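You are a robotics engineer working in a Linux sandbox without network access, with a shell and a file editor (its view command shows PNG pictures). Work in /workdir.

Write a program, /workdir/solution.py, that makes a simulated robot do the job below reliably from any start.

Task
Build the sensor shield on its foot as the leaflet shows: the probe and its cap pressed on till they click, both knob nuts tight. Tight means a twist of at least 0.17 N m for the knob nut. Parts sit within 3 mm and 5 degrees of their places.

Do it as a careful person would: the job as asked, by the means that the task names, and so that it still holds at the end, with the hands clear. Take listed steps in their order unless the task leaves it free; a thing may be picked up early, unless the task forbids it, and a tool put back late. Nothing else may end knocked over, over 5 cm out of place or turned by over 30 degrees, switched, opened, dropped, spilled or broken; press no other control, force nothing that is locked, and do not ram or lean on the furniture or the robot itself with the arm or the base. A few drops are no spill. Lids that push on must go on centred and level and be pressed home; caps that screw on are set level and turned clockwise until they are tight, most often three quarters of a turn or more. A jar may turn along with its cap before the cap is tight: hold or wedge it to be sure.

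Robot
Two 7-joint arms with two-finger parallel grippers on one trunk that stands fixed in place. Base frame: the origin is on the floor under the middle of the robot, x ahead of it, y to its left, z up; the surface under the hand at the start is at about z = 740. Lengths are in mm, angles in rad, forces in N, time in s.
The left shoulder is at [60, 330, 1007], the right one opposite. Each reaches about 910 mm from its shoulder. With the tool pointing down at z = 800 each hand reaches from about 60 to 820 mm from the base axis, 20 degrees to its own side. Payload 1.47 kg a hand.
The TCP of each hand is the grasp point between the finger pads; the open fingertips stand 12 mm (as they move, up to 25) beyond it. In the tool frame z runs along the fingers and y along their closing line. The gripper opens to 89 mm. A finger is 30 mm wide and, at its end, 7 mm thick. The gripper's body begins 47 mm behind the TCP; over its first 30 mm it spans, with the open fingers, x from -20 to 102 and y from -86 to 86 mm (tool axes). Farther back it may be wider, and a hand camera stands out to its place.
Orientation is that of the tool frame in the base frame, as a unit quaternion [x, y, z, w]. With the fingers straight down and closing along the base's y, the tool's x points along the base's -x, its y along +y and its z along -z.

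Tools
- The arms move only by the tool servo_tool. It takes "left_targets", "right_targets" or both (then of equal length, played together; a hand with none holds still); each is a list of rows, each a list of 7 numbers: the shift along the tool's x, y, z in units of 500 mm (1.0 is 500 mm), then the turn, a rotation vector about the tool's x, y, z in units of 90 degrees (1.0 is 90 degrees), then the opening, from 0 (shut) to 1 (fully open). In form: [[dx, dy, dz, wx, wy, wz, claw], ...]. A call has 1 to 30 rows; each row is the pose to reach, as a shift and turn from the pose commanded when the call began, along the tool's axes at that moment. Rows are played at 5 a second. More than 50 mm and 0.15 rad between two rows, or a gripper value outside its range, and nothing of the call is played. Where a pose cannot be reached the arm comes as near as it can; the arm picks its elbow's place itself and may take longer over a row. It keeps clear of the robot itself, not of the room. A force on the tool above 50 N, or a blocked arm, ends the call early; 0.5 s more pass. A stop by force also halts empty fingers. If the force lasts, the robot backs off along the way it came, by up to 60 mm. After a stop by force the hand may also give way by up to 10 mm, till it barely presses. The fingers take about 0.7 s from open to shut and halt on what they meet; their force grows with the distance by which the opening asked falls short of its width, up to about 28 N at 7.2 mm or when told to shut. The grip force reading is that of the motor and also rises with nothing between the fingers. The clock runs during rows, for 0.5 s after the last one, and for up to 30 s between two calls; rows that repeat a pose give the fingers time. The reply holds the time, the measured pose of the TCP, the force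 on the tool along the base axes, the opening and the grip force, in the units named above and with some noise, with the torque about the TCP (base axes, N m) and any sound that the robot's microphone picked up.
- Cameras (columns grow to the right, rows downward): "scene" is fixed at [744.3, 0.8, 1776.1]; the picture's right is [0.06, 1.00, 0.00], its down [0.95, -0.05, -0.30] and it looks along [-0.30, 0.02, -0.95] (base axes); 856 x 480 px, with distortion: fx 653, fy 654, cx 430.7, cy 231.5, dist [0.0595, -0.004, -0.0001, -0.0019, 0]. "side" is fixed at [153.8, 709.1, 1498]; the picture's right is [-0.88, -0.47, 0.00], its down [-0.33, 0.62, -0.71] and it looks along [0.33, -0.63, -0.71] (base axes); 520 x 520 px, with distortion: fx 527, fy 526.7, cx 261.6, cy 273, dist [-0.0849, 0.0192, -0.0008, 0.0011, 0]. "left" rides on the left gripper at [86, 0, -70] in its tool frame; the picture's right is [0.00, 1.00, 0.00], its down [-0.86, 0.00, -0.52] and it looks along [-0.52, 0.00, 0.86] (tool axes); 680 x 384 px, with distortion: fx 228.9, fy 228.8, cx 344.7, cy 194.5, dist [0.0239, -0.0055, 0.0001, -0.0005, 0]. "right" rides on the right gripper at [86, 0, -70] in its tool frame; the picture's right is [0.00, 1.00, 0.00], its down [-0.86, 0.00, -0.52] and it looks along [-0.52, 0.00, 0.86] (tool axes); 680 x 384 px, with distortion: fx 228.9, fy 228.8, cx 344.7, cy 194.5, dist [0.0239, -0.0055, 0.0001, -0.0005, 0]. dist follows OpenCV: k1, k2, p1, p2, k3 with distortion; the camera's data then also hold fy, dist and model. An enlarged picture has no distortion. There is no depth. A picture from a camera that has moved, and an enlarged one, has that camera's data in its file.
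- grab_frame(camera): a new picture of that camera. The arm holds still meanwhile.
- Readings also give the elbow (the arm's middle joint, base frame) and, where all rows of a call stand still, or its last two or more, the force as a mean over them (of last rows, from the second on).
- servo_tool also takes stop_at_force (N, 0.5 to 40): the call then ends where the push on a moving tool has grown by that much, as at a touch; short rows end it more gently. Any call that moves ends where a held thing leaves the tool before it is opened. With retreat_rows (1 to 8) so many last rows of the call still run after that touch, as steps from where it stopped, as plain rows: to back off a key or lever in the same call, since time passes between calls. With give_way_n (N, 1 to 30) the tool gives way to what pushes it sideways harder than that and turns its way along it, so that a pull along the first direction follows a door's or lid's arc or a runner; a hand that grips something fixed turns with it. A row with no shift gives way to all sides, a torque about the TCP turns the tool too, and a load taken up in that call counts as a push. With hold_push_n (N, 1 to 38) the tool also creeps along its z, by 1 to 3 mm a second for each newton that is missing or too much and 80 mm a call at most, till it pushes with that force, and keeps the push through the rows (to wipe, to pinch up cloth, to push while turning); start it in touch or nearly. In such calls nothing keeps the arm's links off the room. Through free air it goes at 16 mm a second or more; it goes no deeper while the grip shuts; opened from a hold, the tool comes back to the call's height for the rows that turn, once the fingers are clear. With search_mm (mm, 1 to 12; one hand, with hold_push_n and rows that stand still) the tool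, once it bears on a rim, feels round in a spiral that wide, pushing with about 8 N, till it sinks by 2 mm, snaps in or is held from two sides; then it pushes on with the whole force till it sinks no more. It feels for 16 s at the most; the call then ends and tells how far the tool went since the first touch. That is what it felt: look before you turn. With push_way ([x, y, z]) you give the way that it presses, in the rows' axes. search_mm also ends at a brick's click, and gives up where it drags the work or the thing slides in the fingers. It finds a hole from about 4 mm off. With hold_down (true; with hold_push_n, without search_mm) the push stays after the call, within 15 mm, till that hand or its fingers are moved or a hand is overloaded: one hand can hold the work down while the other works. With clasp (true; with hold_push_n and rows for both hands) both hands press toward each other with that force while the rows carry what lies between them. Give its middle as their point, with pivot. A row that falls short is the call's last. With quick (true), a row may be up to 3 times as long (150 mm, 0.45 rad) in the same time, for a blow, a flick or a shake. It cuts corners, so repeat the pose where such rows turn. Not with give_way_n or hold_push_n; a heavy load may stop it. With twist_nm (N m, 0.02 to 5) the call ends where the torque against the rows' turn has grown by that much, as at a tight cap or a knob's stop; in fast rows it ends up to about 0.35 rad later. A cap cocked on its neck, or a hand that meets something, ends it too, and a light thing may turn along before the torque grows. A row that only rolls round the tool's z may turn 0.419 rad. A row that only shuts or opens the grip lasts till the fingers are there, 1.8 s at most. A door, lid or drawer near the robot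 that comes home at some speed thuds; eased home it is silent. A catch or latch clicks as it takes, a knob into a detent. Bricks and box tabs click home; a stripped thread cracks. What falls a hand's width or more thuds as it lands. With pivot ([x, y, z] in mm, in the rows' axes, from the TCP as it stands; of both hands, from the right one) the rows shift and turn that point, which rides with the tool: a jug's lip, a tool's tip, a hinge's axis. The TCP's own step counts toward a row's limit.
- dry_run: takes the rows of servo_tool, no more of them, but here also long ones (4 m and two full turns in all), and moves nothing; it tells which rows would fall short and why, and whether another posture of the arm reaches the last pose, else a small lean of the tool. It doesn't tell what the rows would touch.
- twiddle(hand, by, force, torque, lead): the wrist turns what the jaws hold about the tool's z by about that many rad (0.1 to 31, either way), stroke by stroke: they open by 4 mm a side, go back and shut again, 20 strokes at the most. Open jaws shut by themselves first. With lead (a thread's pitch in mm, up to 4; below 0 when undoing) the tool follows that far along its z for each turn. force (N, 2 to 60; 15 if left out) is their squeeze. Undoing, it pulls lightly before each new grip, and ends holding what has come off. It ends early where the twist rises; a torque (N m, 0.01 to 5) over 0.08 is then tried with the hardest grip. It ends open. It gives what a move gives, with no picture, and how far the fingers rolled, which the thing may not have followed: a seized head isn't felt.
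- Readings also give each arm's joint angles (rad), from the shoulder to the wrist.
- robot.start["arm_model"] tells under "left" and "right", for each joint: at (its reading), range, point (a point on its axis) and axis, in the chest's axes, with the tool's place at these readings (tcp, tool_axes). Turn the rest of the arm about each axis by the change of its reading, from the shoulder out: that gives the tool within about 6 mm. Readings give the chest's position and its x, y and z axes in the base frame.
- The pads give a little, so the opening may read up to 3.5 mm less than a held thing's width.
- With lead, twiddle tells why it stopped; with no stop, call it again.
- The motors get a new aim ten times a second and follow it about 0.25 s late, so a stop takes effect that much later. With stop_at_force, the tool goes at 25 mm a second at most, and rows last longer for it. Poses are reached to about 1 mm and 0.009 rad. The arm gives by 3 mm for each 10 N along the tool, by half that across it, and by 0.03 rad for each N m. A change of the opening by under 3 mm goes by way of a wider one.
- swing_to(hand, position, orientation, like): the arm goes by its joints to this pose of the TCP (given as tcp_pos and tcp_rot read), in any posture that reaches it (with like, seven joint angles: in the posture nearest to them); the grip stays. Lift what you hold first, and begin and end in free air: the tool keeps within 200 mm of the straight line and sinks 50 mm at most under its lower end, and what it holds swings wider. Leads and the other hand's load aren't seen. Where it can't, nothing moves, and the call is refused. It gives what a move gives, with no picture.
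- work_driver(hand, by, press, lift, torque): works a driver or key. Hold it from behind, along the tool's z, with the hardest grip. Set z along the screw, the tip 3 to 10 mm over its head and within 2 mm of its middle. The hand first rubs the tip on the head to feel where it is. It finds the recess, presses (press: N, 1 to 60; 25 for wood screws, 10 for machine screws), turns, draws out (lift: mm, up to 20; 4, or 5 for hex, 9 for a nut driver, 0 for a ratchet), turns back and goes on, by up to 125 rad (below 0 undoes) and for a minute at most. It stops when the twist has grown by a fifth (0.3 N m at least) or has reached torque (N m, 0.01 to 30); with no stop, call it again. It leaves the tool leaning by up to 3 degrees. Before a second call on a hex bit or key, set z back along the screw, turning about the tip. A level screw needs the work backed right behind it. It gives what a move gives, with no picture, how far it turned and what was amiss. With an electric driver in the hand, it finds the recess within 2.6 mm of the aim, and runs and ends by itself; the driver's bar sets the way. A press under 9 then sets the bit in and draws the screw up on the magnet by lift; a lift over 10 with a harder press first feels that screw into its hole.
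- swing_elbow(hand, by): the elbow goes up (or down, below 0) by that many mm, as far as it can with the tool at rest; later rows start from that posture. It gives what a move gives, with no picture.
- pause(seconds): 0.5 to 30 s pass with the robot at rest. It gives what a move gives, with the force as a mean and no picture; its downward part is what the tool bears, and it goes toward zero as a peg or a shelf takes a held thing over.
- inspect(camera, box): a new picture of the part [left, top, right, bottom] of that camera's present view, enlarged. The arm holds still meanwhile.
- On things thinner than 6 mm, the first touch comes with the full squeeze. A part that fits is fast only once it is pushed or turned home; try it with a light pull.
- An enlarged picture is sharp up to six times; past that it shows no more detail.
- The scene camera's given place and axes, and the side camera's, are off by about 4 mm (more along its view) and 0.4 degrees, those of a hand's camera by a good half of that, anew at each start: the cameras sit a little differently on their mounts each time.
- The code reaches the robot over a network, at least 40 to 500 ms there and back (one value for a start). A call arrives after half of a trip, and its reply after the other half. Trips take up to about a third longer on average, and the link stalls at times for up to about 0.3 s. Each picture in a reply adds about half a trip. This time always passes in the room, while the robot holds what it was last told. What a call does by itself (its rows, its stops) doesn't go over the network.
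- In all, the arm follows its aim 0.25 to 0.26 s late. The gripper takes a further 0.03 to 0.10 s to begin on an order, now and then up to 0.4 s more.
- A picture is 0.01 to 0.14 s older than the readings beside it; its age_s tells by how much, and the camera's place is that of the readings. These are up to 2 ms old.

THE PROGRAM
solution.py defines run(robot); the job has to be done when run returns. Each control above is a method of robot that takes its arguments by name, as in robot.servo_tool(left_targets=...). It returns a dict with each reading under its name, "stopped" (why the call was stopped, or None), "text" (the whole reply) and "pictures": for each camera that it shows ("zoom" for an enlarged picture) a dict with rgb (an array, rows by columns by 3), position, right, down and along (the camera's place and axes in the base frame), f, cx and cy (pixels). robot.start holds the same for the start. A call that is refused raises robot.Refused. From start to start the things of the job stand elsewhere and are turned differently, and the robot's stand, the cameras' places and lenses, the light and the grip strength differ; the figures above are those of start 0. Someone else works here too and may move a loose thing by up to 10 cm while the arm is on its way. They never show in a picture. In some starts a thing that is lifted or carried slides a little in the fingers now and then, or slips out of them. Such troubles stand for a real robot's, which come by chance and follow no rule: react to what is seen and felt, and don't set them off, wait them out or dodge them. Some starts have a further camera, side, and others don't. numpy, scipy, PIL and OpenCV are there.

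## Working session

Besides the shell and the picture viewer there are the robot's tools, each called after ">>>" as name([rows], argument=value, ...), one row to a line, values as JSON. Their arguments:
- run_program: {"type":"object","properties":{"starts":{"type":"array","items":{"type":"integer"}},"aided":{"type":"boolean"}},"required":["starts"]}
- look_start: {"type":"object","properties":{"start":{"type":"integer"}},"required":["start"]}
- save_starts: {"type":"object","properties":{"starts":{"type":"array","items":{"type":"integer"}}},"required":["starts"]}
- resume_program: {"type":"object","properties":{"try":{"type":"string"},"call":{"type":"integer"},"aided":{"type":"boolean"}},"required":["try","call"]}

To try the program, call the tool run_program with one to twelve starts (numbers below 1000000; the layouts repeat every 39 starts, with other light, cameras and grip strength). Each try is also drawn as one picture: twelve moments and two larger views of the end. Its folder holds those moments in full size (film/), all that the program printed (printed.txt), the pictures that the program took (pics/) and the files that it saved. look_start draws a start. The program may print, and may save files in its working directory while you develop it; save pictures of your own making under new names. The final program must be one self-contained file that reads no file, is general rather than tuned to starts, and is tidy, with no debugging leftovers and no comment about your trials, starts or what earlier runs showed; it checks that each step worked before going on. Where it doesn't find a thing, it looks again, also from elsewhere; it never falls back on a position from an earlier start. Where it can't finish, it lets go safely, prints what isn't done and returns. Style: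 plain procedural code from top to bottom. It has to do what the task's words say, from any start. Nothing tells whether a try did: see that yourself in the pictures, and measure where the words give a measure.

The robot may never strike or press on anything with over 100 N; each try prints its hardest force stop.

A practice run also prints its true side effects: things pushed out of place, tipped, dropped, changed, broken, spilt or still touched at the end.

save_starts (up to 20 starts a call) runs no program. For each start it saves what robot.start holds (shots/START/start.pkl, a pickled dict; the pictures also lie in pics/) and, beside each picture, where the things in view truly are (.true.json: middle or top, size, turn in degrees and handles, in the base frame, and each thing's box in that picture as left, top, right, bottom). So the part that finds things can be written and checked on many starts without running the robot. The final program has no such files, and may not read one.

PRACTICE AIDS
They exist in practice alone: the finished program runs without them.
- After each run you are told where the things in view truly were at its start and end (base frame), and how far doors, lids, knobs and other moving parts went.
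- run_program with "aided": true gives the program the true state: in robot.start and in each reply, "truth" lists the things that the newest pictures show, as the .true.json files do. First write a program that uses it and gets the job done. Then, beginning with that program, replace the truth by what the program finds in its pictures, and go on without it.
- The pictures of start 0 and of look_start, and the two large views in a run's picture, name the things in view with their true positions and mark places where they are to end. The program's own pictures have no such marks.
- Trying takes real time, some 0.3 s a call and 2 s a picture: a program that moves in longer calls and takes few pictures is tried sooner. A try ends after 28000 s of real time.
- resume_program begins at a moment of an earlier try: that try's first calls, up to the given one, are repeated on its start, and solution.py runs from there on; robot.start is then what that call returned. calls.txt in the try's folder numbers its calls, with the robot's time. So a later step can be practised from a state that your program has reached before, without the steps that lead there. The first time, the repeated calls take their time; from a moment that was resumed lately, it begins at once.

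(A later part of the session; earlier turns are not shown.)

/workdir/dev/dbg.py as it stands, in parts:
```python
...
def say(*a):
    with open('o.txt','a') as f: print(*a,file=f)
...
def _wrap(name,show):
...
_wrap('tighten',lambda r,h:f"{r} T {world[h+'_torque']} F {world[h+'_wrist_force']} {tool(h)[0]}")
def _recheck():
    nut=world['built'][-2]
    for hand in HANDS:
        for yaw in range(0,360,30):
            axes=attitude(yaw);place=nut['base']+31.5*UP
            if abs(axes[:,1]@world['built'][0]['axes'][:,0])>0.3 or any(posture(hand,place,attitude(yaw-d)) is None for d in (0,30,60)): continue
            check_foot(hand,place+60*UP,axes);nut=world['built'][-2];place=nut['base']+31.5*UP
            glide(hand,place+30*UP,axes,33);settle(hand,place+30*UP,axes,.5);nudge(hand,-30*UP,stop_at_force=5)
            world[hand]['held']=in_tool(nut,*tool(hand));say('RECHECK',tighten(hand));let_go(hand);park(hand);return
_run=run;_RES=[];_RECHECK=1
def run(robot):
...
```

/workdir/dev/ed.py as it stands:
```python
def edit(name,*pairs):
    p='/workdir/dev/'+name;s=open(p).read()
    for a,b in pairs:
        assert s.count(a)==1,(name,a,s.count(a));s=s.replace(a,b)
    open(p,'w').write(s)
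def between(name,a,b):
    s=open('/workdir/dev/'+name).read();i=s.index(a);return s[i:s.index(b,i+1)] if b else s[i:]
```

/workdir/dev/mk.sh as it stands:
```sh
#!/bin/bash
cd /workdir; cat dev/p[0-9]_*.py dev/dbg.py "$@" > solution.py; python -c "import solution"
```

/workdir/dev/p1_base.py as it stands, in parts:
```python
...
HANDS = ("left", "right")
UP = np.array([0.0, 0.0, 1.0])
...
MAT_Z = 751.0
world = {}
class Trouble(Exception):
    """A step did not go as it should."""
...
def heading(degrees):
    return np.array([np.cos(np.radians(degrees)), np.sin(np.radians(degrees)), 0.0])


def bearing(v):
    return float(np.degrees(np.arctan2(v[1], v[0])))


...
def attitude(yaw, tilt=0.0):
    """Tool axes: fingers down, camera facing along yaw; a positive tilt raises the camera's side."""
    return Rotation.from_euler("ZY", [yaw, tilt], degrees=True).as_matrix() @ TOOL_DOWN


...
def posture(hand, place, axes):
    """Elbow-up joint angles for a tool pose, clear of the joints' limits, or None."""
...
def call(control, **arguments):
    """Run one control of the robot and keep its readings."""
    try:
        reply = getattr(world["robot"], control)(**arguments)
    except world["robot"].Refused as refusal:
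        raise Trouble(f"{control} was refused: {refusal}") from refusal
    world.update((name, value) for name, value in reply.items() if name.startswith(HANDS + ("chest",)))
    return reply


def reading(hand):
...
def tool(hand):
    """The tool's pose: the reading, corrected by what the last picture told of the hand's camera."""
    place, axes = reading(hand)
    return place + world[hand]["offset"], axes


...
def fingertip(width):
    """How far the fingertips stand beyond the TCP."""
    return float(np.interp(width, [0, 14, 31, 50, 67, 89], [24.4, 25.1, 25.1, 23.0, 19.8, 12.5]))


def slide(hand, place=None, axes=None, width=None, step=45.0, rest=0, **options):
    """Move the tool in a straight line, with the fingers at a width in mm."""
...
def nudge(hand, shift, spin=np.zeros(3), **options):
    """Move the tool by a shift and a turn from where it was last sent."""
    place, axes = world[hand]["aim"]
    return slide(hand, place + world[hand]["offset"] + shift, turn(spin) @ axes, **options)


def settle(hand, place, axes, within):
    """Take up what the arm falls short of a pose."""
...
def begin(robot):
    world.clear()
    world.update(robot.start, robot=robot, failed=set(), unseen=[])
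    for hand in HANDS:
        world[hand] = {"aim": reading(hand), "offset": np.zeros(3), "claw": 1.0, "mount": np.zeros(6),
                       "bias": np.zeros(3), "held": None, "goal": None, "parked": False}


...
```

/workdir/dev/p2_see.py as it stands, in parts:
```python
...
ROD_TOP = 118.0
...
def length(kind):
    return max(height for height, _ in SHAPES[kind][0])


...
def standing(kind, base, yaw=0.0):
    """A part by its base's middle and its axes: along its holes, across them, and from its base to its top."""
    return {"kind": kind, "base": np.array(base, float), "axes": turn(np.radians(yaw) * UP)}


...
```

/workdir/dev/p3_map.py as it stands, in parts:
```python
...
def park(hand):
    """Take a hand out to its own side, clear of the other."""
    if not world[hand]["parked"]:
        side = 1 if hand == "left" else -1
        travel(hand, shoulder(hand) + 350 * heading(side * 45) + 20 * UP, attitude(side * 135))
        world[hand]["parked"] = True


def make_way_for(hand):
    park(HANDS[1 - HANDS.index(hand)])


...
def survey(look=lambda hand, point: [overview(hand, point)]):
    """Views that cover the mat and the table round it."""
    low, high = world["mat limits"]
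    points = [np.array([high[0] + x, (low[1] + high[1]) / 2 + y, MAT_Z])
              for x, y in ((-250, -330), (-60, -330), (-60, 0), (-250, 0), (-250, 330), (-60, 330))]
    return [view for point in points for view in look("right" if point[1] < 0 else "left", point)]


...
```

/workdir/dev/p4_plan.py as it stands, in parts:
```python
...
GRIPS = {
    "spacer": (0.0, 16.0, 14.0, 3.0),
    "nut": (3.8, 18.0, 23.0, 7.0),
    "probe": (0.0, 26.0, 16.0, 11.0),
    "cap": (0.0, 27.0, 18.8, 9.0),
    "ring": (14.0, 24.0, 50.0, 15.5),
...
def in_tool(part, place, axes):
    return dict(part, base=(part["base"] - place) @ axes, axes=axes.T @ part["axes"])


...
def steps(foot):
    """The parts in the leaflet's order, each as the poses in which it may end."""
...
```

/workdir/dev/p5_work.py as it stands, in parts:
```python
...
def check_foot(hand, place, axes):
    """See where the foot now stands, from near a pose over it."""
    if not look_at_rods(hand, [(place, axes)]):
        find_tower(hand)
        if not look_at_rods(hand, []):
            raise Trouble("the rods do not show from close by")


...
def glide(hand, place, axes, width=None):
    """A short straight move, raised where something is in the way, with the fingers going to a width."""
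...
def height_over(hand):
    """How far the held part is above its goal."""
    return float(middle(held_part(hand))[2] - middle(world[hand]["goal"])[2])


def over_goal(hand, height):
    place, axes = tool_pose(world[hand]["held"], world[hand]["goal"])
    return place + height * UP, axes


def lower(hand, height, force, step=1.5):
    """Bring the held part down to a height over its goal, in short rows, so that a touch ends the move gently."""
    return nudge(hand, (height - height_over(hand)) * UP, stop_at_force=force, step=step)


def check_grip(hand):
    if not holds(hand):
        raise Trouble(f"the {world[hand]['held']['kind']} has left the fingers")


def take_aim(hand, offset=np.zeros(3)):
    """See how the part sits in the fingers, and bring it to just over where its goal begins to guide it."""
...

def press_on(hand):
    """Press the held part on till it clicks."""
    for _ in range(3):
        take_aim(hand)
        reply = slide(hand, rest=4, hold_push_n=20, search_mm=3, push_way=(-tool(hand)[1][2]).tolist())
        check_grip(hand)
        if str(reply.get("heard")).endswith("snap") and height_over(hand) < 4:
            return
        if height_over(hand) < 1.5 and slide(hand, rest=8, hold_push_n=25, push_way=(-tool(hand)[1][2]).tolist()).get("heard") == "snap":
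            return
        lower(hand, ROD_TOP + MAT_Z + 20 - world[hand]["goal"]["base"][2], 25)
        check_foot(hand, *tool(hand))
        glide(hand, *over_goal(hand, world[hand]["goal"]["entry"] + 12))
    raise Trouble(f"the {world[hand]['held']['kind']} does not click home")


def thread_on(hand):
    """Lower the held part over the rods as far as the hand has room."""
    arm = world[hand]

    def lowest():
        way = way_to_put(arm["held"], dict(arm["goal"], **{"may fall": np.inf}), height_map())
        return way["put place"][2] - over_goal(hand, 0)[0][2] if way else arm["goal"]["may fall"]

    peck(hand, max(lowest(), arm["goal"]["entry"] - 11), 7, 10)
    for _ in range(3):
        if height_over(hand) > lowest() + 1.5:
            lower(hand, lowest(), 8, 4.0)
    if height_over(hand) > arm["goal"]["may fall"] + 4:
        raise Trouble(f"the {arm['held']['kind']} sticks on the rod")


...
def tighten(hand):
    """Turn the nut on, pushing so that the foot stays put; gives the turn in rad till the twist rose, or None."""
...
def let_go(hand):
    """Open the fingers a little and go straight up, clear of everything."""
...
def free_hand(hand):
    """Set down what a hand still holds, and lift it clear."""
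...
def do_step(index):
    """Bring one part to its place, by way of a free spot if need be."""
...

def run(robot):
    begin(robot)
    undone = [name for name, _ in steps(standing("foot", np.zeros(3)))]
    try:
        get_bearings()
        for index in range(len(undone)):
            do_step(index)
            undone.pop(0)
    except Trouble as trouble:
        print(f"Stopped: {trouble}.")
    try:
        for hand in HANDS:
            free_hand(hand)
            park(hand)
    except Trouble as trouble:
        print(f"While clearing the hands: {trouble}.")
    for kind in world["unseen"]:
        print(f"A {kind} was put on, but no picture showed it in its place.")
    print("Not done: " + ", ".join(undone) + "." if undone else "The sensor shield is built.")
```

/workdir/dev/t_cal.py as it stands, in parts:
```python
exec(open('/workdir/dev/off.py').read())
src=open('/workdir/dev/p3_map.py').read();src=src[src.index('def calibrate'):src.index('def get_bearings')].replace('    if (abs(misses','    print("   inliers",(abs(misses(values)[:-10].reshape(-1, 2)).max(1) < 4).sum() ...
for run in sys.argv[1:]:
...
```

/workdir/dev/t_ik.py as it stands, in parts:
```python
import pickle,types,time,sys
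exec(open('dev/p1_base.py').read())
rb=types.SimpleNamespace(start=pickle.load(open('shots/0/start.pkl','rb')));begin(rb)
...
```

View /workdir/m.png

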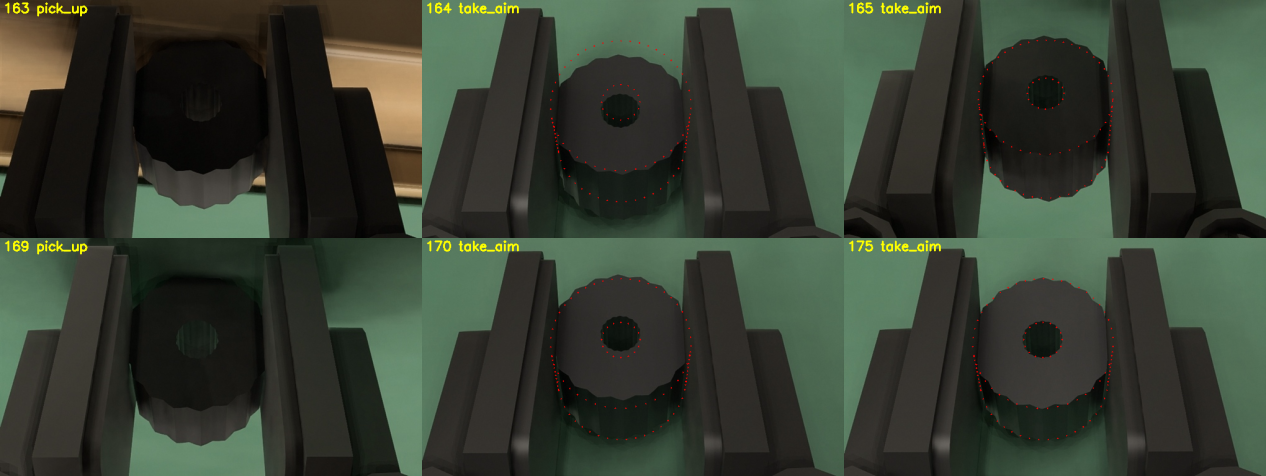

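```bash
cd /workdir; cat > /tmp/e.py <<'E'
exec(open('/workdir/dev/ed.py').read())
edit('p1_base.py',
('''    """Run one control of the robot and keep its readings."""''','''    """Run one control of the robot; keep its readings, and count the catches that are heard to take or to let go."""'''),
('''if name.startswith(HANDS + ("chest",)))
''','''if name.startswith(HANDS + ("chest",)))
    heard = str(reply.get("heard"))
    world["clicks"] += heard.count("snap") - heard.count("pop")
'''),
('failed=set(), unseen=[])','failed=set(), unseen=[], clicks=0, surveys=0)'))
edit('p3_map.py',
('''    """Views that cover the mat and the table round it."""
    low, high = world["mat limits"]
    points = [np.array([high[0] + x, (low[1] + high[1]) / 2 + y, MAT_Z])
''','''    """Views that cover the mat and the table round it, from other places each time."""
    low, high = world["mat limits"]
    shift = 50 * min(world["surveys"], 1) * heading(137 * world["surveys"])
    world["surveys"] += 1
    points = [np.array([high[0] + x, (low[1] + high[1]) / 2 + y, MAT_Z]) + shift
'''))
edit('p5_work.py',
(between('p5_work.py','def press_on(hand)','def thread_on'),'''def push_home(hand, clicks):
    """Push down till so many catches have clicked, then ease off without pulling; tells whether they hold."""
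    for _ in range(20):
        nudge(hand, -1.5 * UP, rest=2)
        force = world[hand + "_wrist_force"][2]
        if force > (12 if world["clicks"] >= clicks else 22):
            break
    nudge(hand, UP * max(0.0, force - 6) / 1.3, step=2.0)
    return world["clicks"] >= clicks


def press_on(hand):
    """Press the held part on till it clicks."""
    arm = world[hand]
    for _ in range(3):
        take_aim(hand)
        for _ in range(3):
            if height_over(hand) > 3.5:
                lower(hand, 2, 4, 1.0)
        if height_over(hand) > 3.5:
            slide(hand, rest=4, hold_push_n=12, search_mm=3, push_way=(-tool(hand)[1][2]).tolist())
        check_grip(hand)
        if height_over(hand) < 6 and (push_home(hand, len(world["built"])) or push_home(hand, len(world["built"]))):
            return
        lower(hand, ROD_TOP + MAT_Z + 20 - arm["goal"]["base"][2], 25)
        check_foot(hand, *tool(hand))
        glide(hand, *over_goal(hand, arm["goal"]["entry"] + 12))
    raise Trouble(f"the {arm['held']['kind']} does not click home")


'''),
('''    take_aim(hand)
    lower(hand, -1.5, 3)
''','''    check_grip(hand)
    lower(hand, -3, 3)
'''),
(between('p5_work.py','def run(robot)',None),'''# ---------------------------------------------------------------- going over what is built

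def come_over(index, height, width):
    """Bring a hand, fingers down and across the rods' line, to a height over a part on the foot; gives the hand."""
    place, yaw = world["built"][index]["base"] + height * UP, bearing(world["built"][0]["axes"][:, 0])
    for hand, skew, half in itertools.product(sorted(HANDS, key=lambda hand: world[hand]["parked"]), (0, 30, -30), (0, 180)):
        poses = [(place + rise * UP, attitude(yaw + skew + half - spin)) for rise, spin in ((30, 0), (-25, 0), (-25, 80))]
        if all(posture(hand, *pose) is not None for pose in poses):
            make_way_for(hand)
            check_foot(hand, *poses[0])
            place = world["built"][index]["base"] + height * UP
            glide(hand, place, poses[0][1], width)
            settle(hand, place, poses[0][1], 0.5)
            return hand
    raise Trouble(f"no hand reaches the {world['built'][index]['kind']}")


def keep_cap_home():
    """If the probe or its cap was heard to pop out, press on the cap with shut fingers till they click again."""
    kinds = [part["kind"] for part in world["built"]]
    if "cap" in kinds and world["clicks"] < 2 and "roof" not in kinds:
        hand = come_over(kinds.index("cap"), length("cap") + fingertip(0) + 8, 0.1)
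        nudge(hand, -8 * UP, stop_at_force=4, step=1.5)
        push_home(hand, 2)
        let_go(hand)


def even_up_nuts():
    """Each nut takes load off the other: tighten them in turn till one no longer gives."""
    for index in (-2, -1) * 3:
        hand = come_over(index, GRIPS["nut"][3] + fingertip(GRIPS["nut"][2]) + 20, GRIPS["nut"][2] + 10)
        nudge(hand, -20 * UP, stop_at_force=5)
        world[hand]["held"] = in_tool(world["built"][index], *tool(hand))
        try:
            angle = tighten(hand)
        finally:
            let_go(hand)
        if angle is not None and angle < 0.2:
            return
    raise Trouble("the nuts still give")


def with_retries(action):
    for _ in range(2):
        try:
            return action()
        except Trouble as trouble:
            print(f"Trying again: {trouble}.")
    return action()


def run(robot):
    begin(robot)
    undone = [name for name, _ in steps(standing("foot", np.zeros(3)))] + ["the last check of the nuts"]
    try:
        with_retries(get_bearings)
        for index in range(len(undone) - 1):
            do_step(index)
            undone.pop(0)
            with_retries(keep_cap_home)
        with_retries(even_up_nuts)
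        undone.pop(0)
    except Trouble as trouble:
        print(f"Stopped: {trouble}.")
    try:
        for hand in HANDS:
            free_hand(hand)
            park(hand)
    except Trouble as trouble:
        print(f"While clearing the hands: {trouble}.")
    if world["clicks"] < 2:
        undone.append("the clicks of the probe and its cap")
    for kind in world["unseen"]:
        print(f"A {kind} was put on, but no picture showed it in its place.")
    print("Not done: " + ", ".join(undone) + "." if undone else "The sensor shield is built.")
'''))
edit('dbg.py',
(between('dbg.py','def _recheck():','_run=run'),'''_wrap('push_home',lambda r,h,c:f"{r} clicks {world['clicks']} F {world[h+'_wrist_force']} z {tool(h)[0]}")
_wrap('come_over',lambda r,i,h,w:f"{r} {i}")
def _recheck():
    global TIGHT_TWIST
    for index in (-1,-2):
        hand=come_over(index,GRIPS["nut"][3]+fingertip(GRIPS["nut"][2])+20,GRIPS["nut"][2]+10)
        nudge(hand,-20*UP,stop_at_force=5)
        world[hand]["held"]=in_tool(world["built"][index],*tool(hand))
        say('RECHECK',tighten(hand))
        if index==-2 and _RECHECK>1:
            for TIGHT_TWIST in (.32,.38,.45,.55,.7):
                let_go(hand);hand=come_over(index,GRIPS["nut"][3]+fingertip(GRIPS["nut"][2])+20,GRIPS["nut"][2]+10)
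                nudge(hand,-20*UP,stop_at_force=5);world[hand]["held"]=in_tool(world["built"][index],*tool(hand))
                say('HARDER',TIGHT_TWIST,tighten(hand))
        let_go(hand)
    park(hand)
'''),('_RECHECK=1','_RECHECK=2'))
E
python /tmp/e.py; dev/mk.sh; cat dev/t_plan.py | head -40
```

```text
exec(open('/workdir/dev/off.py').read())
def P(p): return f"{p['kind']}{'' if upright(p) else 'L%.0f'%bearing(p['axes'][:,2])} {middle(p)[:2].round()}"
def simulate(verbose):
    world['failed']=set();bad=[];nrel=0;worst=0
    for name,goals in steps(world['built'][0]):
        for hop in range(5):
            t=time.time();c=[p for p in world['parts'] if p['kind']==goals[0]['kind']];m=next_move(c,goals)
            if not m:
                bad.append((name,[P(p) for p in c]));world['parts']=[p for p in world['parts'] if not c or p is not c[0]];world['built'].append(goals[0]);break
            pa=m['put axes'];worst=max(worst,m['total'])
            if verbose or m['total']>6 or m['goal']['how']=='rest':
                print(f"  {name}: {P(m['part'])} {m['hand']} way {np.array(m['way']).round()} bite {bite(m['held']):.0f} -> {m['goal']['how']} {P(m['goal'])} yaw {bearing(np.cross(pa[:,1],UP)):.0f} tilt {np.degrees(np.arctan2(pa[2,0],-pa[2,2])):.0f} short {m['put place'][2]-tool_pose(m['held'],m['goal'])[0][2]:.0f} cost {m['total']:.1f} {time.time()-t:.1f}s")
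            world['parts']=[p for p in world['parts'] if p is not m['part']]
            h=m['hand'];world[h+'_joint angles']=m[h];world[h]['parked']=False;world[HANDS[1-HANDS.index(h)]]['parked']=True
            if m['goal']['how']=='rest': world['parts'].append({k:m['goal'][k] for k in('kind','base','axes')});nrel+=1
            else: world['built'].append(m['goal']);break
    return bad,nrel
if __name__=='__main__':
  for run in sys.argv[2:]:
    V=load(run);sv=[v for v in V if v['tag']=='overview'][:6];world['built']=world['built'][:1];map_ground(sv);take_stock(sv)
    t=time.time();print(run,len(world['parts']));print(simulate(int(sys.argv[1])),f'{time.time()-t:.0f}s')
```

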